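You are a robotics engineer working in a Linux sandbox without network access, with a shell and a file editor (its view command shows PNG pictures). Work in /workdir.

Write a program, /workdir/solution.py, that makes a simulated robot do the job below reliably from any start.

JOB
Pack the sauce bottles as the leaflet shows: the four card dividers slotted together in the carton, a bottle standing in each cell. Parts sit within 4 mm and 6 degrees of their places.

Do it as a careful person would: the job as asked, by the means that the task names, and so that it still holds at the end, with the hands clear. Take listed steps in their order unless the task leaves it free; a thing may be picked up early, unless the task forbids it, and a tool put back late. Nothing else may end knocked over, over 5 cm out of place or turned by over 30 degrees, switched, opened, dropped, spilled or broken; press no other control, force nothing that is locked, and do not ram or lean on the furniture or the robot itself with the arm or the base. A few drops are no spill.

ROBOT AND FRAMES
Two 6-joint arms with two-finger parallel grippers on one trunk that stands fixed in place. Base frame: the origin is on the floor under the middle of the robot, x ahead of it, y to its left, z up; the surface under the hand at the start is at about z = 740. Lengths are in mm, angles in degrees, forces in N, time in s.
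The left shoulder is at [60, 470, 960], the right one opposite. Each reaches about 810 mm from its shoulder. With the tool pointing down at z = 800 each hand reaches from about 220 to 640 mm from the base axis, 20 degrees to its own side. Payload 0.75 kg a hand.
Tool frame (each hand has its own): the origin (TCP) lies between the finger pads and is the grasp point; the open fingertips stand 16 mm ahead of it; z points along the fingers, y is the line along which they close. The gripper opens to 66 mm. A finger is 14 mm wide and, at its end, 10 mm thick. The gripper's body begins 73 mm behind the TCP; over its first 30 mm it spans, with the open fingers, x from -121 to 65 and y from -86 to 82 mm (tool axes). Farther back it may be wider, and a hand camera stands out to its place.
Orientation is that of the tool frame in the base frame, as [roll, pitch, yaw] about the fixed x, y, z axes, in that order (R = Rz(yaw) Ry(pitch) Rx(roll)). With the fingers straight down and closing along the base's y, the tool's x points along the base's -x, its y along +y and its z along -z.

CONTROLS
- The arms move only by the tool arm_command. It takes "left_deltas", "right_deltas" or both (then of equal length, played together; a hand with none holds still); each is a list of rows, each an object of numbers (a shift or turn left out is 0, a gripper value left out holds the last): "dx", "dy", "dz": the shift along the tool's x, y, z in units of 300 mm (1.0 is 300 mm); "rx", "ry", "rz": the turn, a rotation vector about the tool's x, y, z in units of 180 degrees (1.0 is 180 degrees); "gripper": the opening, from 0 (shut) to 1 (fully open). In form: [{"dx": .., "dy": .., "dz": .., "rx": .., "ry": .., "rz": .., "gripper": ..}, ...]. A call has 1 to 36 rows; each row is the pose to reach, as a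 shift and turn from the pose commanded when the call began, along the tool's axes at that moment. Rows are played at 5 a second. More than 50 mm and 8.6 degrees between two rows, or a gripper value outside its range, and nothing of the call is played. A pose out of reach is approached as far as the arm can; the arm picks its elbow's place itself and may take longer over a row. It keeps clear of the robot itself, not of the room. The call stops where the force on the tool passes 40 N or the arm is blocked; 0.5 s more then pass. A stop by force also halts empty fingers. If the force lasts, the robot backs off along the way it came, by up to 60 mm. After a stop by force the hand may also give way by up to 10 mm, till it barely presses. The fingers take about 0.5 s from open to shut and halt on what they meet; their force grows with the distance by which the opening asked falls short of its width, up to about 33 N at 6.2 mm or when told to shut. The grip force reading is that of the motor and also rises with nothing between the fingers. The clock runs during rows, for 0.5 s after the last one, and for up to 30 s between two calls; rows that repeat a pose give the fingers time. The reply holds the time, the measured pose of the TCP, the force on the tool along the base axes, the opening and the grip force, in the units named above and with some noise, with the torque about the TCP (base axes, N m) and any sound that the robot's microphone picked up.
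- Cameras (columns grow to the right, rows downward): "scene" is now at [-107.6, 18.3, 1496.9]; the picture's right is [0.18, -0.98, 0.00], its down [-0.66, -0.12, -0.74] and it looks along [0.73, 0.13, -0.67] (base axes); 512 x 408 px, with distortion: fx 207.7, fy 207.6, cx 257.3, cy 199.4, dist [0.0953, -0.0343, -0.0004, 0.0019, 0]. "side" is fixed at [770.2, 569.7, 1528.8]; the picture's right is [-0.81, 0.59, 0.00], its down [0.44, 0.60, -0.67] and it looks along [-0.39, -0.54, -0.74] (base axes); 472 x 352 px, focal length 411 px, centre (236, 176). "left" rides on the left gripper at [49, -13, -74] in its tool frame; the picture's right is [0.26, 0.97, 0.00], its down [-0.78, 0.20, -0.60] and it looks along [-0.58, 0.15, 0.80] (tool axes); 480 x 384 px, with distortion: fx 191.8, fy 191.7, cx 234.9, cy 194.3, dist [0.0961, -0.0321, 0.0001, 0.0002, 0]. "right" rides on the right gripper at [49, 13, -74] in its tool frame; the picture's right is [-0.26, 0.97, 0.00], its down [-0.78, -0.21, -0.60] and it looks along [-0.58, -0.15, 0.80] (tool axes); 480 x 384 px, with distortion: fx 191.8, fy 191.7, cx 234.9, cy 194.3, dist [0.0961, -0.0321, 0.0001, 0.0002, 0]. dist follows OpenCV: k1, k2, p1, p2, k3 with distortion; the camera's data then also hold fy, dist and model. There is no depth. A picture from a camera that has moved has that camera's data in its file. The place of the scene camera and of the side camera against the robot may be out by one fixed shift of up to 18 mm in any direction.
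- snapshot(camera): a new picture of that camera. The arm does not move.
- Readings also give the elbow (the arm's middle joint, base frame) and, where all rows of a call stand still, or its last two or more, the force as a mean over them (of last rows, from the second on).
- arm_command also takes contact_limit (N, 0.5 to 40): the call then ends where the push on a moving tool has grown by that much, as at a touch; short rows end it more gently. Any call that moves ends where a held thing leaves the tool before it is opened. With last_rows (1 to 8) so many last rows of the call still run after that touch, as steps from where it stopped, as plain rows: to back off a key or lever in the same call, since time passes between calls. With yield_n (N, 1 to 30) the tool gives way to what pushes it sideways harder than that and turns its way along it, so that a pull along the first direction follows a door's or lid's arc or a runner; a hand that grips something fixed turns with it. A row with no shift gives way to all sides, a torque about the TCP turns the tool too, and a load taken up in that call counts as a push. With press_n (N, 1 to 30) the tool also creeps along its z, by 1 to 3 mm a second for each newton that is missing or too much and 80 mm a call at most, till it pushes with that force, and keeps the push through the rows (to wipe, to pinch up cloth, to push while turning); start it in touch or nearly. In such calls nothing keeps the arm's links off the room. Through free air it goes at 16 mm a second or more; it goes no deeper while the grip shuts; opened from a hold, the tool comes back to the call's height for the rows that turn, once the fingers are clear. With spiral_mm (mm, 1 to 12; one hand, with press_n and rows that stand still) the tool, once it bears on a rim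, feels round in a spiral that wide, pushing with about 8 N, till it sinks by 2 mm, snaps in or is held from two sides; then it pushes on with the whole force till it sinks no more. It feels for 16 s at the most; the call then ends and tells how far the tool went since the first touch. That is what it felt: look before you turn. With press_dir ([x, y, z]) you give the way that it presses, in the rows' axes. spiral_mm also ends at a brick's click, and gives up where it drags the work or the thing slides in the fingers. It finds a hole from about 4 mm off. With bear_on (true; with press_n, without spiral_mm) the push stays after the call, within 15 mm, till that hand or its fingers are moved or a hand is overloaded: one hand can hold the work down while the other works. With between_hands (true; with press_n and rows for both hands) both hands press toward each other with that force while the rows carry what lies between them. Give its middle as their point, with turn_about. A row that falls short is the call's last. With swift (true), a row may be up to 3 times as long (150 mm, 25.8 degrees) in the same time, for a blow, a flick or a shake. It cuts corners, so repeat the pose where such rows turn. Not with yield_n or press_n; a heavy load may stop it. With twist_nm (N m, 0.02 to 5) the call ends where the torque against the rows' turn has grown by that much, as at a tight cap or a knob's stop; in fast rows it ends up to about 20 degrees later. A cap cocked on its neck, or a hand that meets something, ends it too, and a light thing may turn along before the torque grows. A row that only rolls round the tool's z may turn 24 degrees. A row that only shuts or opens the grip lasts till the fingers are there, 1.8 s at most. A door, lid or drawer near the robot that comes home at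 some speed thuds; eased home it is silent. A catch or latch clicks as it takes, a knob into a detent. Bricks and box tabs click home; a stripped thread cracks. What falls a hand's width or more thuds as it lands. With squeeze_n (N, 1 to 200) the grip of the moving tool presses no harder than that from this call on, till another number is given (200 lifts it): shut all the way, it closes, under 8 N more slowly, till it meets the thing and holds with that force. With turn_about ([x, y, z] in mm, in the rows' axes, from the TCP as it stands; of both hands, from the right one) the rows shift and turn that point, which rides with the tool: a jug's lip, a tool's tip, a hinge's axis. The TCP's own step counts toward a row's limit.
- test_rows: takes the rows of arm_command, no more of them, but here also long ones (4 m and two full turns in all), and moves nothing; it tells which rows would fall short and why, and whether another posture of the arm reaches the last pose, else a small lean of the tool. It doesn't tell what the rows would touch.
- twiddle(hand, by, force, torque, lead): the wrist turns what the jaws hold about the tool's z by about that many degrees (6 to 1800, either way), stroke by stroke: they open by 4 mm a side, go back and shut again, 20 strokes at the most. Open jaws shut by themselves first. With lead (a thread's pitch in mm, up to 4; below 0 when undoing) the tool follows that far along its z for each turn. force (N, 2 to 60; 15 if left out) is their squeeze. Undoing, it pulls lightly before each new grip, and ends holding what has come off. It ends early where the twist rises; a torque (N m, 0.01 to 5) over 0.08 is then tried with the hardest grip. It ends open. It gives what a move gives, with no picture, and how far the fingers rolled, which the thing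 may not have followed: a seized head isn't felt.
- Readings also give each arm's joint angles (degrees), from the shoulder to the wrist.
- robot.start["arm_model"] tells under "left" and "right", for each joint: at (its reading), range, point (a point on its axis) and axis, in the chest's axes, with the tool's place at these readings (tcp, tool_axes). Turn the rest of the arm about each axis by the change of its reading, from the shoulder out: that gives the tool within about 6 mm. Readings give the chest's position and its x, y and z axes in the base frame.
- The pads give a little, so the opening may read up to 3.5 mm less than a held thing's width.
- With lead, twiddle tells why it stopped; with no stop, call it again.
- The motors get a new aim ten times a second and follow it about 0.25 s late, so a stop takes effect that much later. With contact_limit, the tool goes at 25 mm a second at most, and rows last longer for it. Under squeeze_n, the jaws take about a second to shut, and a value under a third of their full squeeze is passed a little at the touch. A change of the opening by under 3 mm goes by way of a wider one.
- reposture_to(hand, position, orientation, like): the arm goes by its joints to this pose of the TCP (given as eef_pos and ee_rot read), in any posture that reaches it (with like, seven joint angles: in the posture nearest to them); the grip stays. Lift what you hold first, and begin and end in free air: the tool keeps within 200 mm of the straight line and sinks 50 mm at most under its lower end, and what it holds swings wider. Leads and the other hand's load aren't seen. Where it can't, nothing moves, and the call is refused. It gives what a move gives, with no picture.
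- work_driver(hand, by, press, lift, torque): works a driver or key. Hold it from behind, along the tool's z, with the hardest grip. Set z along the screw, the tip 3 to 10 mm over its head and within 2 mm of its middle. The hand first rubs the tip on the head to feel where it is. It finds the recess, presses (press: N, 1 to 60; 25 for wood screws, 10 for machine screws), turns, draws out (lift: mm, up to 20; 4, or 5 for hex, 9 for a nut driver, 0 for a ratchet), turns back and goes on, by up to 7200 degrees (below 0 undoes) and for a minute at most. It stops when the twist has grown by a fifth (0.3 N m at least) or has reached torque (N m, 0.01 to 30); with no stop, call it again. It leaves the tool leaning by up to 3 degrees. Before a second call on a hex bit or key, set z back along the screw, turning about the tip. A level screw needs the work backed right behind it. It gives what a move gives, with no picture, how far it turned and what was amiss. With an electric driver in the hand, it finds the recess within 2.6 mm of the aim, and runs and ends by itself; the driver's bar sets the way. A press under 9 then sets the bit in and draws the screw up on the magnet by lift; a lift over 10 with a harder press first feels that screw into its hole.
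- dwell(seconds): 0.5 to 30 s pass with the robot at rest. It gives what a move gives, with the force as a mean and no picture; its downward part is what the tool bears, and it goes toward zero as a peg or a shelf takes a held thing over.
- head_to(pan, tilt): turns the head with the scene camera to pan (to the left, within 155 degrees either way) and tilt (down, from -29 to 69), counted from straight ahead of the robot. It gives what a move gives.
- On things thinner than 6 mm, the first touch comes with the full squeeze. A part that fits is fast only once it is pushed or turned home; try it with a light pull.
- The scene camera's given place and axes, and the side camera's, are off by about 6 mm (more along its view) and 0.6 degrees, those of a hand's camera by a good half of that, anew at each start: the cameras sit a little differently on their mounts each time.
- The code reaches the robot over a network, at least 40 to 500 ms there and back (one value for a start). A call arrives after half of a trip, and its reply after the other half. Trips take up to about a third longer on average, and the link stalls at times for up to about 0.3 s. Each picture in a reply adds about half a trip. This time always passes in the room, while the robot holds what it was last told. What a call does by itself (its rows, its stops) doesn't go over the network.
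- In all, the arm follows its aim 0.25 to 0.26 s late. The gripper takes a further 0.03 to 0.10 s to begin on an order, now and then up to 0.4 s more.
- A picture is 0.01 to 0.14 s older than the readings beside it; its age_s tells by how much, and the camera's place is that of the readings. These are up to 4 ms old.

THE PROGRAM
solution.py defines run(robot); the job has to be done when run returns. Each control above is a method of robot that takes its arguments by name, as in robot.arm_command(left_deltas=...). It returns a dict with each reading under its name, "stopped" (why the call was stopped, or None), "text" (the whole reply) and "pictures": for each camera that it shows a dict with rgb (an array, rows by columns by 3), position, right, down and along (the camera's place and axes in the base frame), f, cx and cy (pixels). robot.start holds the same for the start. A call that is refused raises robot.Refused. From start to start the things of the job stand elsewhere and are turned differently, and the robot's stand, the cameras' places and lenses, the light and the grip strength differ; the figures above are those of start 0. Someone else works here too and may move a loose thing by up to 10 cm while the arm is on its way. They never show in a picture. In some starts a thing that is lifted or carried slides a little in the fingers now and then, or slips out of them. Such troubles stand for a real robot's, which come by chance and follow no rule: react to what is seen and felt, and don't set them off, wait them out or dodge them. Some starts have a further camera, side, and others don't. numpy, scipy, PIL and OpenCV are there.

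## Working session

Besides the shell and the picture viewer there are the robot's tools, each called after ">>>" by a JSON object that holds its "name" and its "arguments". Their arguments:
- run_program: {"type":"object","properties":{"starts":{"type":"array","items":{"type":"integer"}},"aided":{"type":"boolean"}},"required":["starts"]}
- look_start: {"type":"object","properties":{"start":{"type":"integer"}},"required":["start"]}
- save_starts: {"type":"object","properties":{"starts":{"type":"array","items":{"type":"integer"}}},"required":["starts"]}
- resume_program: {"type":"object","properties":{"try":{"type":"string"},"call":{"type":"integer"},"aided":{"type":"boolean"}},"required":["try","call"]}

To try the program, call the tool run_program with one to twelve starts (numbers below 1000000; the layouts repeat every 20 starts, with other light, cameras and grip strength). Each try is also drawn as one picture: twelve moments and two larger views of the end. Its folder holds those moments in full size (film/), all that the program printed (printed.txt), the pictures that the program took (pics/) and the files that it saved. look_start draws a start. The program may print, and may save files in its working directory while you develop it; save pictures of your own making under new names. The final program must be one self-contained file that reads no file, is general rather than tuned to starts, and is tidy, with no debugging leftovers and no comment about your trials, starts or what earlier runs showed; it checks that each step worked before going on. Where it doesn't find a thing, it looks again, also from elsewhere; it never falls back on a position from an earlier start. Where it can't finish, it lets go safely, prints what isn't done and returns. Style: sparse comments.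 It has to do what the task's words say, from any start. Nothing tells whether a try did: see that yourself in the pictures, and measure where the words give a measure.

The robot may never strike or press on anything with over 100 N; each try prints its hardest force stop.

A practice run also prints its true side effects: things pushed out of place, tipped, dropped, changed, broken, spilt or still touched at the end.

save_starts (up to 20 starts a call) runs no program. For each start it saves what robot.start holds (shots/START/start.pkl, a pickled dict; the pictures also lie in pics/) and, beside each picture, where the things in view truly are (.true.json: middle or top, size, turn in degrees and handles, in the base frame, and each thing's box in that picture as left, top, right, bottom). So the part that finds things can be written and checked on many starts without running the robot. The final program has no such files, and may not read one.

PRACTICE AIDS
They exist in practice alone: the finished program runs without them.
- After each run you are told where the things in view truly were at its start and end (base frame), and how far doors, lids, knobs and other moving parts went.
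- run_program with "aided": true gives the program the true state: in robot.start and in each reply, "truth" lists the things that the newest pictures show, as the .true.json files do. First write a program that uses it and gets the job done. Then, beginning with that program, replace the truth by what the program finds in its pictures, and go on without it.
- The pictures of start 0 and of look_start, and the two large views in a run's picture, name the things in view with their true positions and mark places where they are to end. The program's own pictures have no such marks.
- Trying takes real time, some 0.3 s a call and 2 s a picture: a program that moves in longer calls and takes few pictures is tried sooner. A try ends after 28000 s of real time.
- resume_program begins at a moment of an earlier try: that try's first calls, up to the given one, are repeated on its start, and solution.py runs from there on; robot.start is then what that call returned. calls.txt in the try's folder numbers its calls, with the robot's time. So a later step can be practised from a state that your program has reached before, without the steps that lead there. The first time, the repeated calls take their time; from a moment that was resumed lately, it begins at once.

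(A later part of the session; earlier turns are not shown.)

>>> {"name": "run_program", "arguments": {"starts": [36,56,20,1021,2042,3063,4084,5105,6126,7147], "aided": true}}

```text
start 36: the program ran to its end; ended at 479 s after 351 calls; force stops 0; side effects: none; picture: runs/013_start36/film.png
truly, at the start (base frame, mm): bottle carton middle [433.0, 84.0, 792.0], turned -94.0 degrees; card divider middle [286.0, 293.0, 786.0], turned -100.0 degrees; card divider middle [330.0, 286.0, 786.0], turned -100.0 degrees; card divider middle [374.0, 278.0, 786.0], turned -100.0 degrees; card divider middle [419.0, 271.0, 786.0], turned -100.0 degrees; sauce bottle middle [555.0, 201.0, 788.0], turned -5.0 degrees; sauce bottle middle [348.0, -191.0, 788.0], turned -49.0 degrees; sauce bottle middle [551.0, -128.0, 788.0], turned -180.0 degrees; sauce bottle middle [449.0, -55.0, 788.0], turned -124.0 degrees; sauce bottle middle [347.0, -77.0, 788.0], turned 25.0 degrees; sauce bottle middle [293.0, 26.0, 788.0], turned -118.0 degrees; sauce bottle middle [566.0, -41.0, 788.0], turned 79.0 degrees; sauce bottle middle [662.0, -167.0, 788.0], turned -41.0 degrees; sauce bottle middle [281.0, -218.0, 788.0], turned 116.0 degrees; divider holder middle [352.0, 282.0, 755.0], turned -100.0 degrees; leaflet middle [727.0, 99.0, 873.0], turned -94.0 degrees
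truly, at the end (base frame, mm): bottle carton middle [431.0, 88.0, 792.0], turned -93.0 degrees; card divider middle [453.0, 86.0, 784.0], turned -93.0 degrees; card divider middle [407.0, 89.0, 784.0], turned -93.0 degrees; card divider middle [432.0, 111.0, 784.0], turned -4.0 degrees; card divider middle [429.0, 65.0, 784.0], turned -3.0 degrees; sauce bottle middle [432.0, 133.0, 792.0], turned -59.0 degrees; sauce bottle middle [383.0, 45.0, 792.0], turned 5.0 degrees; sauce bottle middle [387.0, 138.0, 792.0], turned -153.0 degrees; sauce bottle middle [430.0, 87.0, 792.0], turned -116.0 degrees; sauce bottle middle [476.0, 85.0, 792.0], turned 44.0 degrees; sauce bottle middle [478.0, 131.0, 792.0], turned -140.0 degrees; sauce bottle middle [385.0, 91.0, 792.0], turned 128.0 degrees; sauce bottle middle [472.0, 39.0, 792.0], turned 4.0 degrees; sauce bottle middle [426.0, 43.0, 792.0], turned 141.0 degrees; divider holder middle [350.0, 283.0, 755.0], turned -100.0 degrees; lock lead middle [368.0, 494.0, 743.0]
[265] Trouble: the right arm stopped: the held thing left the tool.
[350] Done: four dividers and nine bottles are in the carton.

start 56: the program ran to its end; ended at 468 s after 319 calls; force stops 0; side effects: none; picture: runs/013_start56/film.png
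truly, at the start (base frame, mm): bottle carton middle [433.0, 84.0, 792.0], turned -94.0 degrees; card divider middle [286.0, 293.0, 786.0], turned -100.0 degrees; card divider middle [330.0, 286.0, 786.0], turned -100.0 degrees; card divider middle [374.0, 278.0, 786.0], turned -100.0 degrees; card divider middle [419.0, 271.0, 786.0], turned -100.0 degrees; sauce bottle middle [555.0, 201.0, 788.0], turned -5.0 degrees; sauce bottle middle [348.0, -191.0, 788.0], turned -49.0 degrees; sauce bottle middle [551.0, -128.0, 788.0], turned -180.0 degrees; sauce bottle middle [449.0, -55.0, 788.0], turned -124.0 degrees; sauce bottle middle [347.0, -77.0, 788.0], turned 25.0 degrees; sauce bottle middle [293.0, 26.0, 788.0], turned -118.0 degrees; sauce bottle middle [566.0, -41.0, 788.0], turned 79.0 degrees; sauce bottle middle [662.0, -167.0, 788.0], turned -41.0 degrees; sauce bottle middle [281.0, -218.0, 788.0], turned 116.0 degrees; divider holder middle [352.0, 282.0, 755.0], turned -100.0 degrees
truly, at the end (base frame, mm): bottle carton middle [432.0, 86.0, 792.0], turned -93.0 degrees; card divider middle [455.0, 86.0, 784.0], turned -93.0 degrees; card divider middle [410.0, 88.0, 784.0], turned -93.0 degrees; card divider middle [433.0, 110.0, 784.0], turned -3.0 degrees; card divider middle [431.0, 64.0, 784.0], turned -3.0 degrees; sauce bottle middle [435.0, 132.0, 792.0], turned -39.0 degrees; sauce bottle middle [384.0, 42.0, 792.0], turned 5.0 degrees; sauce bottle middle [388.0, 137.0, 792.0], turned -153.0 degrees; sauce bottle middle [431.0, 87.0, 792.0], turned -116.0 degrees; sauce bottle middle [481.0, 129.0, 792.0], turned 88.0 degrees; sauce bottle middle [478.0, 85.0, 792.0], turned -99.0 degrees; sauce bottle middle [385.0, 88.0, 792.0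], turned 118.0 degrees; sauce bottle middle [473.0, 38.0, 792.0], turned 4.0 degrees; sauce bottle middle [430.0, 40.0, 792.0], turned 142.0 degrees; divider holder middle [348.0, 283.0, 755.0], turned -100.0 degrees; lock lead middle [368.0, 494.0, 743.0]
[318] Done: four dividers and nine bottles are in the carton.

start 20: the program ran to its end; ended at 319 s after 113 calls; force stops 0; side effects: none; picture: runs/013_start20/film.png
truly, at the start (base frame, mm): 
truly, at the end (base frame, mm): bottle carton middle [463.0, 116.0, 792.0], turned -166.0 degrees; card divider middle [499.0, -133.0, 773.0], turned -56.0 degrees; card divider middle [453.0, 339.0, 786.0], turned -114.0 degrees; card divider middle [494.0, 320.0, 786.0], turned -114.0 degrees; card divider middle [535.0, 302.0, 786.0], turned -114.0 degrees; sauce bottle middle [284.0, 101.0, 788.0], turned -32.0 degrees; sauce bottle middle [368.0, -113.0, 788.0], turned 41.0 degrees; sauce bottle middle [311.0, 16.0, 788.0], turned 93.0 degrees; sauce bottle middle [373.0, -236.0, 788.0], turned 179.0 degrees; sauce bottle middle [630.0, -180.0, 788.0], turned 47.0 degrees; sauce bottle middle [440.0, -192.0, 788.0], turned 8.0 degrees; sauce bottle middle [323.0, 175.0, 788.0], turned 102.0 degrees; sauce bottle middle [526.0, -102.0, 788.0], turned -128.0 degrees; sauce bottle middle [288.0, -68.0, 788.0], turned 159.0 degrees; lock lead middle [368.0, 494.0, 743.0]; divider holder middle [473.0, 330.0, 755.0], turned -114.0 degrees
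[47] Trouble: the divider doesn't go in.
[57] Trouble: the carton isn't where it was.
[67] Trouble: the carton isn't where it was.
[76] Trouble: the carton isn't where it was.
[85] Trouble: the carton isn't where it was.
[94] Trouble: the carton isn't where it was.
[94] Not done: 4 of the 4 dividers and 9 of the 9 bottles are not in their places.
[108] Trouble: the divider isn't where it was.

start 1021: the program ran to its end; ended at 495 s after 369 calls; force stops 0; side effects: none; picture: runs/013_start1021/film.png
truly, at the start (base frame, mm): 
truly, at the end (base frame, mm): bottle carton middle [439.0, 61.0, 792.0], turned -180.0 degrees; card divider middle [461.0, 61.0, 784.0], turned -90.0 degrees; card divider middle [415.0, 61.0, 784.0], turned -90.0 degrees; card divider middle [439.0, 84.0, 784.0], turned 0.0 degrees; card divider middle [439.0, 39.0, 784.0], turned 0.0 degrees; sauce bottle middle [393.0, 60.0, 792.0], turned 144.0 degrees; sauce bottle middle [437.0, 61.0, 792.0], turned -88.0 degrees; sauce bottle middle [436.0, 107.0, 792.0], turned -78.0 degrees; sauce bottle middle [483.0, 61.0, 792.0], turned 17.0 degrees; sauce bottle middle [439.0, 15.0, 792.0], turned 150.0 degrees; sauce bottle middle [392.0, 105.0, 792.0], turned 31.0 degrees; sauce bottle middle [484.0, 15.0, 792.0], turned -99.0 degrees; sauce bottle middle [484.0, 106.0, 792.0], turned 8.0 degrees; sauce bottle middle [395.0, 16.0, 792.0], turned -57.0 degrees; lock lead middle [368.0, 494.0, 743.0]; divider holder middle [435.0, 322.0, 755.0], turned -73.0 degrees
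[112] Trouble: the left arm stopped: the held thing left the tool.
[128] Trouble: the fingers have landed on something.
[368] Done: four dividers and nine bottles are in the carton.

start 2042: the program ran to its end; ended at 695 s after 495 calls; force stops 0; side effects: none; picture: runs/013_start2042/film.png
truly, at the start (base frame, mm): bottle carton middle [524.0, 9.0, 792.0], turned 88.0 degrees; card divider middle [428.0, 239.0, 786.0], turned -104.0 degrees; card divider middle [472.0, 228.0, 786.0], turned -104.0 degrees; card divider middle [516.0, 217.0, 786.0], turned -104.0 degrees; card divider middle [560.0, 206.0, 786.0], turned -104.0 degrees; sauce bottle middle [479.0, -213.0, 788.0], turned -158.0 degrees; sauce bottle middle [460.0, -297.0, 788.0], turned 97.0 degrees; sauce bottle middle [378.0, -285.0, 788.0], turned 15.0 degrees; sauce bottle middle [364.0, -194.0, 788.0], turned 161.0 degrees; sauce bottle middle [708.0, -320.0, 788.0], turned 174.0 degrees; sauce bottle middle [478.0, -135.0, 788.0], turned 114.0 degrees; sauce bottle middle [315.0, -296.0, 788.0], turned 170.0 degrees; sauce bottle middle [396.0, -104.0, 788.0], turned -169.0 degrees; sauce bottle middle [569.0, -308.0, 788.0], turned -15.0 degrees; divider holder middle [494.0, 222.0, 755.0], turned -104.0 degrees
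truly, at the end (base frame, mm): bottle carton middle [482.0, 39.0, 792.0], turned 89.0 degrees; card divider middle [505.0, 38.0, 784.0], turned -91.0 degrees; card divider middle [458.0, 40.0, 784.0], turned -91.0 degrees; card divider middle [482.0, 62.0, 784.0], turned -2.0 degrees; card divider middle [481.0, 16.0, 784.0], turned -2.0 degrees; sauce bottle middle [437.0, 42.0, 792.0], turned -157.0 degrees; sauce bottle middle [525.0, -7.0, 792.0], turned 119.0 degrees; sauce bottle middle [525.0, 37.0, 792.0], turned 57.0 degrees; sauce bottle middle [482.0, -7.0, 792.0], turned -174.0 degrees; sauce bottle middle [438.0, 87.0, 792.0], turned -123.0 degrees; sauce bottle middle [436.0, -5.0, 792.0], turned 166.0 degrees; sauce bottle middle [481.0, 84.0, 792.0], turned -96.0 degrees; sauce bottle middle [529.0, 81.0, 792.0], turned -95.0 degrees; sauce bottle middle [482.0, 39.0, 792.0], turned 18.0 degrees; lock lead middle [418.0, 394.0, 743.0]; lock lead middle [418.0, 490.0, 743.0]
[127] Trouble: the left arm stopped: the held thing left the tool.
[143] Trouble: the fingers have landed on something.
[158] Trouble: the fingers have landed on something.
[250] Trouble: the left arm stopped: the held thing left the tool.
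[494] Done: four dividers and nine bottles are in the carton.

start 3063: the program ran to its end; ended at 466 s after 298 calls; force stops 0; side effects: none; picture: runs/013_start3063/film.png
truly, at the start (base frame, mm): bottle carton middle [443.0, 37.0, 792.0], turned 97.0 degrees; card divider middle [438.0, 271.0, 786.0], turned -102.0 degrees; card divider middle [482.0, 261.0, 786.0], turned -102.0 degrees; card divider middle [526.0, 252.0, 786.0], turned -102.0 degrees; card divider middle [570.0, 242.0, 786.0], turned -102.0 degrees; sauce bottle middle [292.0, -114.0, 788.0], turned 79.0 degrees; sauce bottle middle [473.0, -104.0, 788.0], turned -7.0 degrees; sauce bottle middle [282.0, -36.0, 788.0], turned -19.0 degrees; sauce bottle middle [316.0, 164.0, 788.0], turned -103.0 degrees; sauce bottle middle [307.0, 98.0, 788.0], turned -174.0 degrees; sauce bottle middle [486.0, -194.0, 788.0], turned -57.0 degrees; sauce bottle middle [356.0, -248.0, 788.0], turned 16.0 degrees; sauce bottle middle [514.0, -269.0, 788.0], turned 124.0 degrees; sauce bottle middle [389.0, -117.0, 788.0], turned 87.0 degrees; divider holder middle [504.0, 257.0, 755.0], turned -102.0 degrees; lock lead middle [368.0, 444.0, 743.0]
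truly, at the end (base frame, mm): bottle carton middle [441.0, 37.0, 792.0], turned 96.0 degrees; card divider middle [464.0, 40.0, 784.0], turned -84.0 degrees; card divider middle [418.0, 34.0, 784.0], turned -84.0 degrees; card divider middle [438.0, 60.0, 784.0], turned 6.0 degrees; card divider middle [443.0, 14.0, 784.0], turned 7.0 degrees; sauce bottle middle [492.0, -3.0, 792.0], turned 90.0 degrees; sauce bottle middle [401.0, -14.0, 792.0], turned 65.0 degrees; sauce bottle middle [487.0, 43.0, 792.0], turned 2.0 degrees; sauce bottle middle [437.0, 82.0, 792.0], turned -119.0 degrees; sauce bottle middle [481.0, 88.0, 792.0], turned -180.0 degrees; sauce bottle middle [395.0, 31.0, 792.0], turned -54.0 degrees; sauce bottle middle [440.0, 37.0, 792.0], turned 33.0 degrees; sauce bottle middle [390.0, 76.0, 792.0], turned 139.0 degrees; sauce bottle middle [446.0, -10.0, 792.0], turned 110.0 degrees; lock lead middle [368.0, 444.0, 743.0]; lock lead middle [368.0, 540.0, 743.0]
[297] Done: four dividers and nine bottles are in the carton.

start 4084: the program ran to its end; ended at 517 s after 366 calls; force stops 0; side effects: none; picture: runs/013_start4084/film.png
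truly, at the start (base frame, mm): 
truly, at the end (base frame, mm): bottle carton middle [365.0, -30.0, 792.0], turned -83.0 degrees; card divider middle [388.0, -27.0, 784.0], turned -83.0 degrees; card divider middle [342.0, -32.0, 784.0], turned -83.0 degrees; card divider middle [363.0, -7.0, 784.0], turned 7.0 degrees; card divider middle [368.0, -52.0, 784.0], turned 7.0 degrees; sauce bottle middle [370.0, -76.0, 792.0], turned -72.0 degrees; sauce bottle middle [325.0, -81.0, 792.0], turned -57.0 degrees; sauce bottle middle [364.0, -29.0, 792.0], turned -59.0 degrees; sauce bottle middle [315.0, 10.0, 792.0], turned -134.0 degrees; sauce bottle middle [417.0, -72.0, 792.0], turned 139.0 degrees; sauce bottle middle [358.0, 15.0, 792.0], turned 24.0 degrees; sauce bottle middle [405.0, 21.0, 792.0], turned -148.0 degrees; sauce bottle middle [319.0, -36.0, 792.0], turned -1.0 degrees; sauce bottle middle [410.0, -25.0, 792.0], turned -106.0 degrees; lock lead middle [368.0, 344.0, 743.0]; lock lead middle [368.0, 440.0, 743.0]
[365] Done: four dividers and nine bottles are in the carton.

start 5105: the program ran to its end; ended at 425 s after 292 calls; force stops 0; side effects: none; picture: runs/013_start5105/film.png
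truly, at the start (base frame, mm): 
truly, at the end (base frame, mm): bottle carton middle [426.0, 127.0, 792.0], turned -84.0 degrees; card divider middle [449.0, 130.0, 784.0], turned -84.0 degrees; card divider middle [403.0, 124.0, 784.0], turned -83.0 degrees; card divider middle [424.0, 150.0, 784.0], turned 7.0 degrees; card divider middle [429.0, 104.0, 784.0], turned 6.0 degrees; sauce bottle middle [476.0, 86.0, 792.0], turned -89.0 degrees; sauce bottle middle [376.0, 167.0, 792.0], turned -166.0 degrees; sauce bottle middle [472.0, 132.0, 792.0], turned 96.0 degrees; sauce bottle middle [465.0, 178.0, 792.0], turned 79.0 degrees; sauce bottle middle [386.0, 74.0, 792.0], turned 35.0 degrees; sauce bottle middle [431.0, 81.0, 792.0], turned 171.0 degrees; sauce bottle middle [380.0, 120.0, 792.0], turned 57.0 degrees; sauce bottle middle [426.0, 127.0, 792.0], turned 170.0 degrees; sauce bottle middle [423.0, 171.0, 792.0], turned -42.0 degrees; lock lead middle [368.0, 544.0, 743.0]; divider holder middle [495.0, 335.0, 755.0], turned -107.0 degrees
[291] Done: four dividers and nine bottles are in the carton.

start 6126: the program ran to its end; ended at 485 s after 332 calls; force stops 0; side effects: none; picture: runs/013_start6126/film.png
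truly, at the start (base frame, mm): bottle carton middle [417.0, 15.0, 792.0], turned -79.0 degrees; card divider middle [336.0, 201.0, 786.0], turned -82.0 degrees; card divider middle [380.0, 206.0, 786.0], turned -82.0 degrees; card divider middle [425.0, 212.0, 786.0], turned -82.0 degrees; card divider middle [469.0, 218.0, 786.0], turned -82.0 degrees; sauce bottle middle [414.0, -162.0, 788.0], turned 97.0 degrees; sauce bottle middle [391.0, -256.0, 788.0], turned 144.0 degrees; sauce bottle middle [477.0, -340.0, 788.0], turned -92.0 degrees; sauce bottle middle [538.0, -286.0, 788.0], turned -111.0 degrees; sauce bottle middle [330.0, -359.0, 788.0], turned -174.0 degrees; sauce bottle middle [561.0, -134.0, 788.0], turned -96.0 degrees; sauce bottle middle [346.0, -155.0, 788.0], turned -180.0 degrees; sauce bottle middle [280.0, -215.0, 788.0], turned 40.0 degrees; sauce bottle middle [484.0, -191.0, 788.0], turned 40.0 degrees; divider holder middle [402.0, 209.0, 755.0], turned -82.0 degrees; lock lead middle [368.0, 394.0, 743.0]
truly, at the end (base frame, mm): bottle carton middle [413.0, 19.0, 792.0], turned -79.0 degrees; card divider middle [435.0, 24.0, 784.0], turned -79.0 degrees; card divider middle [390.0, 15.0, 784.0], turned -78.0 degrees; card divider middle [408.0, 42.0, 784.0], turned 11.0 degrees; card divider middle [418.0, -3.0, 784.0], turned 11.0 degrees; sauce bottle middle [449.0, 72.0, 792.0], turned 112.0 degrees; sauce bottle middle [412.0, 21.0, 792.0], turned 167.0 degrees; sauce bottle middle [368.0, 8.0, 792.0], turned -72.0 degrees; sauce bottle middle [420.0, -25.0, 792.0], turned -61.0 degrees; sauce bottle middle [458.0, 27.0, 792.0], turned -144.0 degrees; sauce bottle middle [375.0, -34.0, 792.0], turned -136.0 degrees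; sauce bottle middle [403.0, 63.0, 792.0], turned -169.0 degrees; sauce bottle middle [469.0, -17.0, 792.0], turned 58.0 degrees; sauce bottle middle [359.0, 56.0, 792.0], turned 48.0 degrees; lock lead middle [368.0, 394.0, 743.0]; lock lead middle [368.0, 490.0, 743.0]
[331] Done: four dividers and nine bottles are in the carton.

start 7147: the program ran to its end; ended at 475 s after 305 calls; force stops 0; side effects: none; picture: runs/013_start7147/film.png
truly, at the start (base frame, mm): bottle carton middle [461.0, 49.0, 792.0], turned -90.0 degrees; card divider middle [377.0, 216.0, 786.0], turned -65.0 degrees; card divider middle [418.0, 235.0, 786.0], turned -65.0 degrees; card divider middle [459.0, 254.0, 786.0], turned -65.0 degrees; card divider middle [500.0, 273.0, 786.0], turned -65.0 degrees; sauce bottle middle [304.0, -98.0, 788.0], turned -155.0 degrees; sauce bottle middle [346.0, -265.0, 788.0], turned -116.0 degrees; sauce bottle middle [492.0, -229.0, 788.0], turned 95.0 degrees; sauce bottle middle [284.0, -24.0, 788.0], turned 2.0 degrees; sauce bottle middle [553.0, -114.0, 788.0], turned 164.0 degrees; sauce bottle middle [298.0, -199.0, 788.0], turned 18.0 degrees; sauce bottle middle [303.0, 53.0, 788.0], turned -168.0 degrees; sauce bottle middle [578.0, 79.0, 788.0], turned -8.0 degrees; sauce bottle middle [420.0, -141.0, 788.0], turned -21.0 degrees; divider holder middle [438.0, 244.0, 755.0], turned -65.0 degrees
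truly, at the end (base frame, mm): bottle carton middle [459.0, 48.0, 792.0], turned -91.0 degrees; card divider middle [482.0, 49.0, 784.0], turned -91.0 degrees; card divider middle [437.0, 49.0, 784.0], turned -91.0 degrees; card divider middle [459.0, 72.0, 784.0], turned -1.0 degrees; card divider middle [459.0, 26.0, 784.0], turned -1.0 degrees; sauce bottle middle [504.0, 95.0, 792.0], turned -169.0 degrees; sauce bottle middle [412.0, 51.0, 792.0], turned -116.0 degrees; sauce bottle middle [457.0, 48.0, 792.0], turned 118.0 degrees; sauce bottle middle [504.0, 47.0, 792.0], turned 24.0 degrees; sauce bottle middle [412.0, 2.0, 792.0], turned -139.0 degrees; sauce bottle middle [457.0, 2.0, 792.0], turned 39.0 degrees; sauce bottle middle [459.0, 95.0, 792.0], turned -172.0 degrees; sauce bottle middle [415.0, 94.0, 792.0], turned -78.0 degrees; sauce bottle middle [502.0, 3.0, 792.0], turned 2.0 degrees; lock lead middle [368.0, 444.0, 743.0]; lock lead middle [368.0, 540.0, 743.0]
[304] Done: four dividers and nine bottles are in the carton.
```

```bash
cd /workdir; python dev/an.py '013*' | sed 's/"Done: four.*/OK/'
```

```text
013_start20 calls 114 | cards 0 [] bottles 0 [] tilt  | card flat@51 [255.0, 392.0, 1068.0]; miss@26 12; miss@27 12; miss@28 12; miss@32 14; miss@33 10; miss@36 13; miss@37 11; divider inhand@41 26mm 19deg; miss@42 11; miss@45 13; miss@46 12; miss@47 9; "Trouble: the divider doesn't go in."@47; "Trouble: the carton isn't where it was."@57; "Trouble: the carton isn't where it was."@67; "Trouble: the carton isn't where it was."@76; "Trouble: the carton isn't where it was."@85; "Trouble: the carton isn't where it was."@94; "Not done: 4 of the 4 dividers and 9 of the 9 bottles are not"@94; set_down@96; miss@100 11; miss@102 9; miss@104 10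; "Trouble: the divider isn't where it was."@108
013_start36 calls 352 | cards 4 [1.3, 1.1] bottles 9 [2.8, 2.6, 1.7] tilt 0.0 | reseat@214; "Trouble: the right arm stopped: the held thing left the tool"@264; OK
013_start56 calls 320 | cards 4 [1.3, 1.2] bottles 9 [2.7, 2.6, 1.4] tilt 0.0 | OK
013_start1021 calls 370 | cards 4 [1.0, 1.0] bottles 9 [3.0, 2.2, 2.2] tilt 0.0 | "Trouble: the left arm stopped: the held thing left the tool."@111; miss@115 17; miss@120 16; miss@122 17; miss@124 15; miss@125 11; miss@126 10; miss@128 13; "Trouble: the fingers have landed on something."@128; miss@130 12; miss@137 11; miss@139 11; miss@232 10; OK
013_start2042 calls 496 | cards 4 [1.2, 0.6] bottles 9 [3.2, 3.2, 2.4] tilt 0.0 | box moved 49@15; draw_carton@6; divider inhand@80 7mm 1deg; "Trouble: the left arm stopped: the held thing left the tool."@126; miss@130 20; miss@135 18; miss@137 16; miss@139 16; miss@140 12; miss@141 16; miss@142 9; miss@143 15; "Trouble: the fingers have landed on something."@143; miss@145 16; miss@150 11; miss@152 11; miss@154 11; "Trouble: the fingers have landed on something."@158; miss@160 10; bottle inhand@191 6mm 4deg; set_down@222; "Trouble: the left arm stopped: the held thing left the tool."@249; bottle inhand@280 11mm 8deg; set_down@335; bottle inhand@462 5mm 0deg; OK
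013_start3063 calls 299 | cards 4 [0.6, 0.6] bottles 9 [2.0, 1.3, 1.2] tilt 0.0 | OK
013_start4084 calls 367 | cards 4 [0.9, 0.8] bottles 9 [2.1, 1.5, 1.4] tilt 0.0 | reseat@237; miss@329 14; reseat@342; OK
013_start5105 calls 293 | cards 4 [0.6, 0.6] bottles 9 [2.6, 2.5, 2.2] tilt 0.0 | OK
013_start6126 calls 333 | cards 4 [0.8, 0.8] bottles 9 [2.2, 2.2, 2.1] tilt 0.0 | reseat@242; bottle inhand@274 6mm 0deg; bottle inhand@274 15mm 10deg; OK
013_start7147 calls 306 | cards 4 [1.4, 1.2] bottles 9 [2.8, 2.5, 2.4] tilt 0.0 | OK
```

```bash
cd /workdir && ls dev runs | head -100 && wc -l dev/p*.py
```

```text
dev:
an.py
base.py
build.sh
dbg.py
e1.py
e2.py
e3.py
g.py
hooks.py
lagdata.py
layouts.json
lib.py
off.py
p1_geom.py
p2_vision.py
p3_world.py
p4_scene.py
p5_task.py
show.py
sub.py
t1.py
t10.py
t11.py
t12.py
t2.py
t3.py
t4.py
t5.py
t6.py
t7.py
t8.py
t9.py
tr.py
vis0.py

runs:
001_start0
003_start6
004_start6
005_start6
006_start6
007_start6
008_start3
008_start6
009_start0
009_start1
009_start2
009_start4
009_start5
009_start7
009_start8
009_start9
010_start10
010_start11
010_start12
010_start13
010_start14
010_start15
010_start16
010_start17
010_start18
010_start19
012_start16
013_start1021
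013_start20
013_start2042
013_start3063
013_start36
013_start4084
013_start5105
013_start56
013_start6126
013_start7147
  170 dev/p1_geom.py
  371 dev/p2_vision.py
  320 dev/p3_world.py
  169 dev/p4_scene.py
  508 dev/p5_task.py
 1538 total
```

```bash
cd /workdir && cat dev/p5_task.py
```

```text
CARD_GRIP, BOTTLE_GRIP = 72.0, 91.0
CARD_LEANS, BOTTLE_LEANS = (20, 25, 30), (16, 22, 10, 28, 35)


def card_grip(lean):
    return hand_pose((0, 0, CARD_GRIP), 0, lean) @ shift(0, 0, -6)


def bottle_grip(lean):
    return hand_pose((0, 0, BOTTLE_GRIP), 0, lean) @ shift(0, 0, -8)


def spans(arm, T, lift, limit=REACH):
    return arm.kin.reaches(T, limit) and arm.kin.reaches(shift(0, 0, lift) @ T, limit)


def facing(arm, p, turn=0.0):
    """An upright frame at p whose x points away from the arm's shoulder."""
    return pose(rz(heading(p - arm.kin.shoulder) + turn), p)


def bottle_leans(arm, p, lift, leans=BOTTLE_LEANS, limit=REACH):
    return [lean for lean in leans if spans(arm, facing(arm, p) @ bottle_grip(lean), lift, limit)]


class Packer:
    def __init__(self, robot):
        self.robot, self.belief = robot, Belief()
        self.head = Head(robot, self.belief)
        self.left, self.right = self.arms = [Arm(robot, side, self.belief) for side in ("left", "right")]
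        self.scene = Scene(self.belief, self.arms)
        self.carton, self.rack = self.scene.carton, self.scene.rack
        self.surveyed, self.troubled, self.ground, self.taken = False, False, None, None

    def prepare(self):
        for arm in self.arms:
            if arm.command is None:
                arm.calibrate(View(self.robot.start["pictures"][arm.side]))
                arm.reposture(arm.home)

    def free_arms(self):
        return [arm for arm in self.arms if not arm.held]

    def use(self, arm):
        for other in self.arms:
            if other is not arm:
                other.park()

    def views(self):
        self.use(None)
        yield self.scene.view(self.head)
        for arm, x, y in ((self.right, 380, -220), (self.left, 400, 170), (self.right, 540, -170), (self.left, 520, 60)):
            if not arm.held:
                self.use(arm)
                arm.face(facing(arm, np.array([x, y, TABLE + 50])), 15, 330)
                yield self.scene.view(arm)

    def survey(self):
        scene = self.scene
        self.prepare()
        missing = [self.carton] + [self.rack] * bool(scene.stock)
        for view in self.views():
            missing = [thing for thing in missing if not scene.find_box(view, thing)]
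            scene.find_bottles(view)
            if not missing and len(scene.bottles) >= len(CELLS):
                break
        if missing:
            raise Trouble("the %s is not to be seen" % missing[0].name)
        if self.ground is None:
            self.ground = np.array([thing.at[:2] + 20 * np.array(way) for thing in scene.things()
                                    for way in itertools.product((-1, 1), repeat=2)])
        self.surveyed = True

    def close_in(self, arm, at, opening, look):
        """Comes down on a grip from above, looking on the way, and shuts the fingers."""
        arm.travel(at(60), opening)
        look()
        arm.go(at(28))
        look()
        arm.settle(at(28), 2.5)
        arm.go(at(0), speed=40)
        if arm.miss(at(0))[1] > 6:
            raise Trouble("the fingers have landed on something")
        arm.settle(at(0), 1.2)
        arm.grip(0)

    def lower(self, arm, T, feet, feel=False):
        """Lowers a held thing to T; where it comes to rest too high, it may circle a little to find its way in."""
        arm.go(T, speed=35, free=False)
        for radius in (1.8, 3.2) if feel else ():
            if 4.5 < arm.miss(T, feet)[1] < 14:
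                ring = [shift(*rz(turn)[:, 0] * radius) @ T for turn in range(0, 361, 45)]
                arm.go(*ring, T, speed=10, free=False)
        return arm.miss(T, feet)[1] <= (4.5 if feel else 9)

    def insert(self, arm, frame, feet, heights, look):
        """Lines the held thing up over its place in the carton and lowers it through these heights."""
        thing = arm.held

        def at(height):
            return shift(0, 0, height) @ frame() @ inv(thing.local())

        arm.travel(at(112))
        arm.check_hold()
        look()
        for _ in range(3):
            arm.go(at(heights[0]), speed=40)
            arm.check_hold()
            look()
            points = apply(thing.local(), feet)
            arm.settle(at(heights[0]), 1.2, points)
            reached = all(self.lower(arm, at(height), points, height > 20) for height in heights[1:])
            arm.check_hold()
            if reached and thing is not self.scene.card:
                arm.settle(at(heights[-1]), 1.4, points)
            self.belief.loosen(self.carton, [1, 1, 0, 0, 0, 0.5])
            if reached:
                thing.seatings += 1
                return
        raise Trouble("the %s doesn't go in" % thing.name)

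    # Dividers

    def slot_leans(self, site, k, limit=REACH):
        return [lean for lean in CARD_LEANS if spans(self.left, site @ SLOTS[k] @ card_grip(lean), 95, limit)]

    def watch(self):
        """Puts the right hand's camera where it sees the dividers go in."""
        site, arm = self.carton.pose(), self.right
        busy = np.vstack([apply(site @ shift(0, 0, height) @ slot @ card_grip(25), HAND_HULL)
                          for slot in SLOTS for height in (0, 60, 125)])
        for distance, lean, turn in itertools.product(range(320, 500, 30), (40, 48), (50, 60, 40)):
            T = arm.viewpoint(site @ pose(rz(turn), (0, 0, 110)), lean, distance)
            if arm.kin.reaches(T) and cdist(apply(T, HAND_HULL), busy).min() > 45:
                arm.travel(T, arm.OPEN)
                return [arm]
        arm.park()
        return []

    def study_rack(self):
        scene, arm = self.scene, self.left
        for distance in (190, 160, 230):
            arm.face(self.rack.pose() @ shift(0, 0, 86), 20, distance)
            view = scene.look(arm, self.rack)
            scene.read_slots(view)
            scene.track(view, self.carton, 0.65)
            if scene.slots_up is not None:
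                return
        raise Trouble("the dividers' slots are not to be seen")

    def grip_card(self, card):
        arm, support = self.left, card.holder
        leans = self.slot_leans(self.carton.pose(), len(self.scene.seated))
        lean = next((lean for lean in leans + [35] if spans(arm, card.pose() @ card_grip(lean), 70)), None)
        if lean is None:
            raise Failure("a divider is out of reach")

        def at(height):
            return shift(0, 0, height) @ card.pose() @ card_grip(lean)

        self.close_in(arm, at, 28, lambda: self.scene.look(arm, support))
        if not 0.8 < arm.gap < 4.5:
            raise Trouble("the fingers hold no divider")
        arm.hold(card, card.pose(), CARD_GRIP, 0.01)

    def take_card(self):
        scene, slots_up = self.scene, len(self.scene.seated) < 2
        self.taken = next(k for k in scene.stock if (k in scene.slots_up) == slots_up)
        card = Thing(self.belief, "divider", Blocks(card_boxes(slots_up)))
        card.place(PLACES[self.taken], [1.5, 0.3, 0.2, 0.5, 0.2, 0.3], self.rack)
        self.grip_card(card)
        scene.card = card
        scene.stock.remove(self.taken)
        scene.rebuild()
        self.left.lift()

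    def put_card(self):
        scene, arm, card = self.scene, self.left, self.scene.card
        slot, watchers = SLOTS[len(scene.seated)], self.watch()

        def look():
            scene.look(arm, self.carton)
            self.belief.loosen(card, [1.5, 0, 2.2, 0, 1.8, 0])
            for eye in watchers:
                scene.track(scene.look(eye, self.carton), card, 0.38)

        self.insert(arm, lambda: self.carton.pose() @ slot, [(-CARD_HALF, 0, 0), (CARD_HALF, 0, 0)], (90, 73, 52, 33, 12, 1), look)
        card.place(slot, [1.5, 0.7, 5, 1, 2, 0.5], self.carton)
        arm.release(12, 60)

    def check_card(self):
        """Counts the divider that was let go if it shows in its seat, else takes it up again."""
        scene, card = self.scene, self.scene.card
        seen = [scene.track(scene.look(eye, self.carton), card, 0.42) for eye in self.watch() or [self.left]]
        off = untwist(inv(SLOTS[len(scene.seated)]) @ card.local())
        if card.seatings < 3 and not (any(seen) and off[2] < 3.5 and abs(off[4]) < 3):
            self.grip_card(card)
            return self.left.lift()
        scene.card = None
        scene.seated.append(len(scene.seated))
        scene.rebuild()

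    def lose_card(self):
        """A divider that slips out over its slot is sought there, any other in the rack."""
        scene, card = self.scene, self.scene.card
        slot = SLOTS[len(scene.seated)]
        if norm((card.at - apply(self.carton.pose(), slot[:3, 3]))[:2]) < 15:
            card.place(slot, [1.5, 0.7, 12, 1, 3, 0.5], self.carton)
        else:
            scene.card = None
            scene.stock = sorted(scene.stock + [self.taken])
            scene.rebuild()

    # The carton's site

    def within_reach(self, site, margin=0.0):
        """Whether the arms reach all that is still to go into the carton at this site."""
        scene, limit = self.scene, REACH - margin
        slots = range(len(scene.seated), len(SLOTS))
        if scene.card and scene.card.holder is self.left:
            if not spans(self.left, site @ SLOTS[slots[0]] @ inv(scene.card.local()), 95, limit + 5):
                return False
        if slots:
            return all(self.slot_leans(site, k, limit) for k in slots)
        cells = [(site @ CELLS[k])[:3, 3] for k in scene.free_cells()]
        return all(any(bottle_leans(arm, p, 100, limit=limit) for arm in self.arms) for p in cells)

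    def wall_grips(self, arm, site):
        """Pinches on the carton's rim with which this arm can draw it to the site."""
        now, options = self.carton.pose(), []
        for lean, side, way, along in itertools.product((15, 25, 33), range(4), (90, -90), (0, -35, 35)):
            grip = pose(rz(90 * side)) @ hand_pose((BOX_HALF - BOX_WALL / 2, along, BOX_HIGH - 3), way, lean) @ shift(0, 0, -8)
            if spans(arm, now @ grip, 30) and spans(arm, site @ grip, 30):
                turn = abs(arm.kin.inverse(now @ grip)[5])
                room = min(self.scene.clearance(blend(now, site, t) @ grip, 22, None if t == 0 else self.carton) for t in (0, 0.5, 1))
                if turn < 110 and room > 2.5:
                    options.append((lean + 0.3 * abs(along) + 0.15 * turn, arm, grip))
        return options

    def in_the_way(self, site, P):
        """How near each point comes to the carton on its way to the site."""
        return np.min([beside(blend(self.carton.pose(), site, t), P) for t in np.linspace(0, 1, 7)], 0)

    def choose_site(self):
        """The nearest site within reach, the bottles in the way to it, and an arm and a grip to draw the carton there."""
        now, bottles = self.carton.pose(), self.scene.loose()
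        edge = np.linspace(-1, 1, 15)
        rack = apply(self.rack.pose(), [(CARD_HALF * u, 85 * v, 0) for a in edge for b in (-1, 1) for u, v in ((a, b), (b, a))])
        P = np.vstack([rack] + [bottle.at for bottle in bottles])
        room = np.minimum(np.r_[[12] * len(rack), [BOTTLE_R + 12] * len(bottles)], beside(now, P) - 1)
        sites = []
        for dx, dy, yaw in itertools.product(range(-180, 31, 15), range(-90, 181, 15), (self.carton.yaw, 0, -10, -20)):
            site = standing(now[:3, 3] + (dx, dy, 0), yaw)
            if site[0, 3] > self.ground[:, 0].min() + 70 and self.within_reach(site, 18):
                near = self.in_the_way(site, P) < room
                if not near[:len(rack)].any():
                    blocking = list(itertools.compress(bottles, near[len(rack):]))
                    sites.append((np.hypot(dx, dy) + 2 * abs(yaw - self.carton.yaw) + 150 * len(blocking), site, blocking))
        for _, site, blocking in sorted(sites, key=lambda entry: entry[0]):
            grips = [grip for arm in self.free_arms() for grip in self.wall_grips(arm, site)]
            if grips:
                return (site, blocking) + min(grips, key=lambda entry: entry[0])[1:]
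        raise Failure("the carton can't be brought within reach")

    def draw_carton(self):
        scene = self.scene
        site, blocking, arm, grip = self.choose_site()
        if blocking:
            return self.move_bottle(blocking[0], lambda p: self.in_the_way(site, p) > BOTTLE_R + 30)
        self.use(arm)

        def look():
            scene.find_bottles(scene.look(arm, self.carton))
            if any(self.in_the_way(site, b.at) < min(BOTTLE_R + 5, beside(self.carton.pose(), b.at) - 5) for b in scene.loose()):
                raise Trouble("a bottle is in the carton's way")

        self.close_in(arm, lambda height: shift(0, 0, height) @ self.carton.pose() @ grip, 22, look)
        if not 1.5 < arm.gap < 13:
            raise Trouble("the fingers have missed the carton's wall")
        grip = inv(self.carton.pose()) @ arm.pose()
        arm.go(shift(0, 0, 2) @ site @ grip, speed=30, free=False)
        arm.go(site @ grip, speed=30, free=False)
        reached = arm.pose() @ inv(grip)
        self.carton.place(standing(reached[:3, 3], heading(reached[:3, 0])), [5, 5, 0.3, 0.1, 0.1, 3])
        arm.release(16, 60)
        scene.look(arm, self.carton)
        self.use(None)

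    # Bottles

    def stance(self, arm, p, grip, lift, opening, but):
        """The turn about the upright at p that leaves the hand the most room."""
        turns = [turn for turn in (0, -20, 20, -40, 40, -60, 60) if spans(arm, facing(arm, p, turn) @ grip, lift)] or [0]
        return max(turns, key=lambda turn: min(self.scene.clearance(facing(arm, p, turn) @ grip, opening, but), 7) - 0.02 * abs(turn))

    def take_bottle(self, arm, bottle, lean):
        self.use(arm)
        opening = 30 if bottle.holder else 42
        turn = self.stance(arm, bottle.at, bottle_grip(lean), 50, opening, bottle)

        def at(height):
            return shift(0, 0, height) @ facing(arm, bottle.at, turn) @ bottle_grip(lean)

        self.close_in(arm, at, opening, lambda: self.scene.look(arm, bottle))
        if not CAP_WIDE - 4.5 < arm.gap < CAP_WIDE + 2:
            raise Trouble("the fingers hold no bottle")
        arm.hold(bottle, facing(arm, bottle.at, turn), BOTTLE_GRIP, 0.12)
        arm.lift()

    def free_spots(self):
        """Clear places on the part of the table where the things stood, the roomiest first."""
        spots = np.array([(x, y, TABLE) for x in range(260, 560, 12) for y in range(-380, 250, 12)], float)
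        spots = spots[Delaunay(self.ground).find_simplex(spots[:, :2]) >= 0]
        room = np.min([thing.distance(spots + (0, 0, 20)) for thing in self.scene.things() if not thing.holder], 0)
        return [spots[i] for i in np.argsort(-np.minimum(room, 70), kind="stable") if room[i] > BOTTLE_R + 18]

    def set_down(self, arm, spot):
        scene, thing = self.scene, arm.held
        self.use(arm)
        turn = self.stance(arm, spot, inv(thing.local()), 50, 34, thing)

        def at(height):
            return shift(0, 0, height) @ facing(arm, spot, turn) @ inv(thing.local())

        arm.travel(at(125))
        view = scene.view(arm)
        scene.find_bottles(view)
        scene.track(view, self.carton)
        scene.track(view, thing, 0.4)
        if min(other.distance(np.array([spot + (0, 0, 20)]))[0] for other in scene.things() if other is not thing) < BOTTLE_R + 8:
            raise Trouble("the place for the %s is taken" % thing.name)
        feet = apply(thing.local(), [(0, 0, 0)])
        if not all(self.lower(arm, at(height), feet) for height in (100, 70, 30, 12)):
            raise Trouble("the %s has come down on something" % thing.name)
        arm.check_hold()
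        for height in (3, -1, -4, -7):
            arm.go(at(height), speed=20, free=False)
            above = arm.miss(at(height), feet)[1]
            if above > 3.5:
                arm.go(at(height + above - 1), speed=20, free=False)
                break
        thing.place(standing(spot), [4, 4, 0.3, 0.1, 0.1, 0])
        arm.release(34, 50)
        scene.look(arm, thing)
        self.surveyed = False

    def set_aside(self, arm):
        spot = next((p for p in self.free_spots() if spans(arm, facing(arm, p) @ inv(arm.held.local()), 100)), None)
        if spot is None:
            raise Failure("there is no room to put the %s down" % arm.held.name)
        self.set_down(arm, spot)

    def move_bottle(self, bottle, suits):
        """Stands a bottle at a free spot that suits."""
        grips = [(arm, lean) for lean in BOTTLE_LEANS + (41,) for arm in self.free_arms() if bottle_leans(arm, bottle.at, 30, [lean])]
        for spot in filter(suits, self.free_spots()):
            for arm, lean in grips:
                if bottle_leans(arm, spot, 100, [lean]):
                    self.take_bottle(arm, bottle, lean)
                    return self.set_down(arm, spot)
        raise Failure("a bottle is out of reach")

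    def cell_leans(self, arm, cell):
        return bottle_leans(arm, (self.carton.pose() @ CELLS[cell])[:3, 3], 100)

    def fetch_bottle(self):
        """Takes the bottle for the next cell, from a pairing that leaves every later cell one within reach."""
        cells, bottles = self.scene.free_cells(), self.scene.loose()
        if not bottles:
            raise Trouble("no bottle is left in sight")
        cells = cells[:len(bottles)]
        cost, ways = np.full((len(cells), len(bottles)), 500.0), {}
        for arm in self.arms:
            at_cells, at_bottles = [self.cell_leans(arm, k) for k in cells], [bottle_leans(arm, b.at, 50) for b in bottles]
            for i, j in np.ndindex(cost.shape):
                for lean in set(at_cells[i]) & set(at_bottles[j]):
                    effort = 0.1 * (lean - 16) ** 2 + 8 * (arm is self.left)
                    if effort < cost[i, j]:
                        cost[i, j], ways[i, j] = effort, (arm, lean)
        j = linear_sum_assignment(cost)[1][0]
        if (0, j) in ways:
            return self.take_bottle(ways[0, j][0], bottles[j], ways[0, j][1])
        self.move_bottle(bottles[j], lambda p: any(set(bottle_leans(arm, p, 100)) & set(self.cell_leans(arm, cells[0])) for arm in self.arms))

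    def put_bottle(self, arm):
        scene, bottle = self.scene, arm.held
        cell, grip = CELLS[scene.free_cells()[0]], inv(bottle.local())

        def middle():
            return (self.carton.pose() @ cell)[:3, 3]

        def look():
            self.belief.loosen(bottle, [0.7, 0, 0.7, 0, 0.7, 0])
            scene.track(scene.look(arm, self.carton), bottle)

        if len(scene.seated) < len(SLOTS) or not spans(arm, facing(arm, middle()) @ grip, 95, REACH + 5):
            return self.set_aside(arm)
        self.use(arm)
        turn = self.stance(arm, middle(), shift(0, 0, 3) @ grip, 97, 27, bottle)
        self.insert(arm, lambda: facing(arm, middle(), turn), [(0, 0, 0)], (92, 72, 35, 12, 2), look)
        bottle.place(cell, [1.5, 1.5, 2, 1, 1, 0], self.carton)
        arm.release(27, 55)
        scene.track(scene.look(arm, self.carton), bottle, 0.42)

    def reseat(self, bottle):
        grips = [(lean, arm) for arm in self.arms for lean in bottle_leans(arm, bottle.at, 100)]
        if not grips:
            bottle.seatings += 1
            return
        lean, arm = min(grips, key=lambda grip: abs(grip[0] - 16))
        self.take_bottle(arm, bottle, lean)

    # The whole job

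    def inspect(self):
        """Looks into the carton once more, from both sides if need be, and counts only what shows in its place."""
        scene, unseen = self.scene, self.scene.packed()
        for arm in (self.right, self.left):
            self.use(arm)
            arm.face(facing(arm, self.carton.at) @ shift(-12, 0, CAP_HIGH), 15, 245)
            view = scene.look(arm, self.carton)
            unseen = [bottle for bottle in unseen if not scene.track(view, bottle, 0.42)]
            if not unseen:
                return not scene.misplaced()
        scene.bottles = [bottle for bottle in scene.bottles if bottle not in unseen]
        raise Trouble("a bottle doesn't show in its cell")

    def step(self):
        """Does what is due next; True once the job is done."""
        scene = self.scene
        carrier = next((arm for arm in self.arms if arm.held and arm.held is not scene.card), None)
        if not self.surveyed:
            self.survey()
        elif carrier:
            self.put_bottle(carrier)
        elif scene.slots_up is None:
            self.study_rack()
        elif not self.within_reach(self.carton.pose()):
            self.draw_carton()
        elif self.left.held:
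            self.put_card()
        elif scene.card:
            self.check_card()
        elif len(scene.seated) < len(SLOTS):
            self.take_card()
        elif scene.misplaced():
            self.reseat(scene.misplaced()[0])
        elif scene.free_cells():
            self.fetch_bottle()
        else:
            return self.inspect()
        return False

    def withdraw(self):
        for arm in self.arms:
            if arm.held:
                self.set_aside(arm)
        self.use(None)
        return True

    def recover(self):
        """Takes stock of what the hands hold and brings them up."""
        self.surveyed = False
        for arm in (arm for arm in self.arms if arm.command is not None):
            arm.grip(arm.opening)
            if arm.opening == 0 and not arm.holds():
                if arm.held and arm.held is self.scene.card:
                    self.lose_card()
                elif arm.held:
                    self.scene.bottles.remove(arm.held)
                arm.grip(min(round(arm.gap) + 10, arm.OPEN))
            arm.rise()
        self.troubled = False

    def persist(self, step, patience):
        """Repeats a step till it returns True, or till that many troubles have come without any progress."""
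        troubles, best = 0, 0
        for _ in range(200):
            try:
                if self.troubled:
                    self.recover()
                if step():
                    return True
            except (Trouble, self.robot.Refused) as trouble:
                print("Trouble: %s." % trouble)
                troubles, self.troubled = troubles + 1, True
            except Failure as failure:
                print("Giving up: %s." % failure)
                break
            progress = len(self.scene.seated) + len(self.scene.packed())
            if progress > best:
                best, troubles = progress, 0
            if troubles >= patience:
                break
        return False


def run(robot):
    packer = Packer(robot)
    if packer.persist(packer.step, 6):
        print("Done: four dividers and nine bottles are in the carton.")
    else:
        left_over = len(SLOTS) - len(packer.scene.seated), len(packer.scene.free_cells())
        print("Not done: %d of the 4 dividers and %d of the 9 bottles are not in their places." % left_over)
    if not packer.persist(packer.withdraw, 3):
        print("Not done: the hands are not clear.")
```

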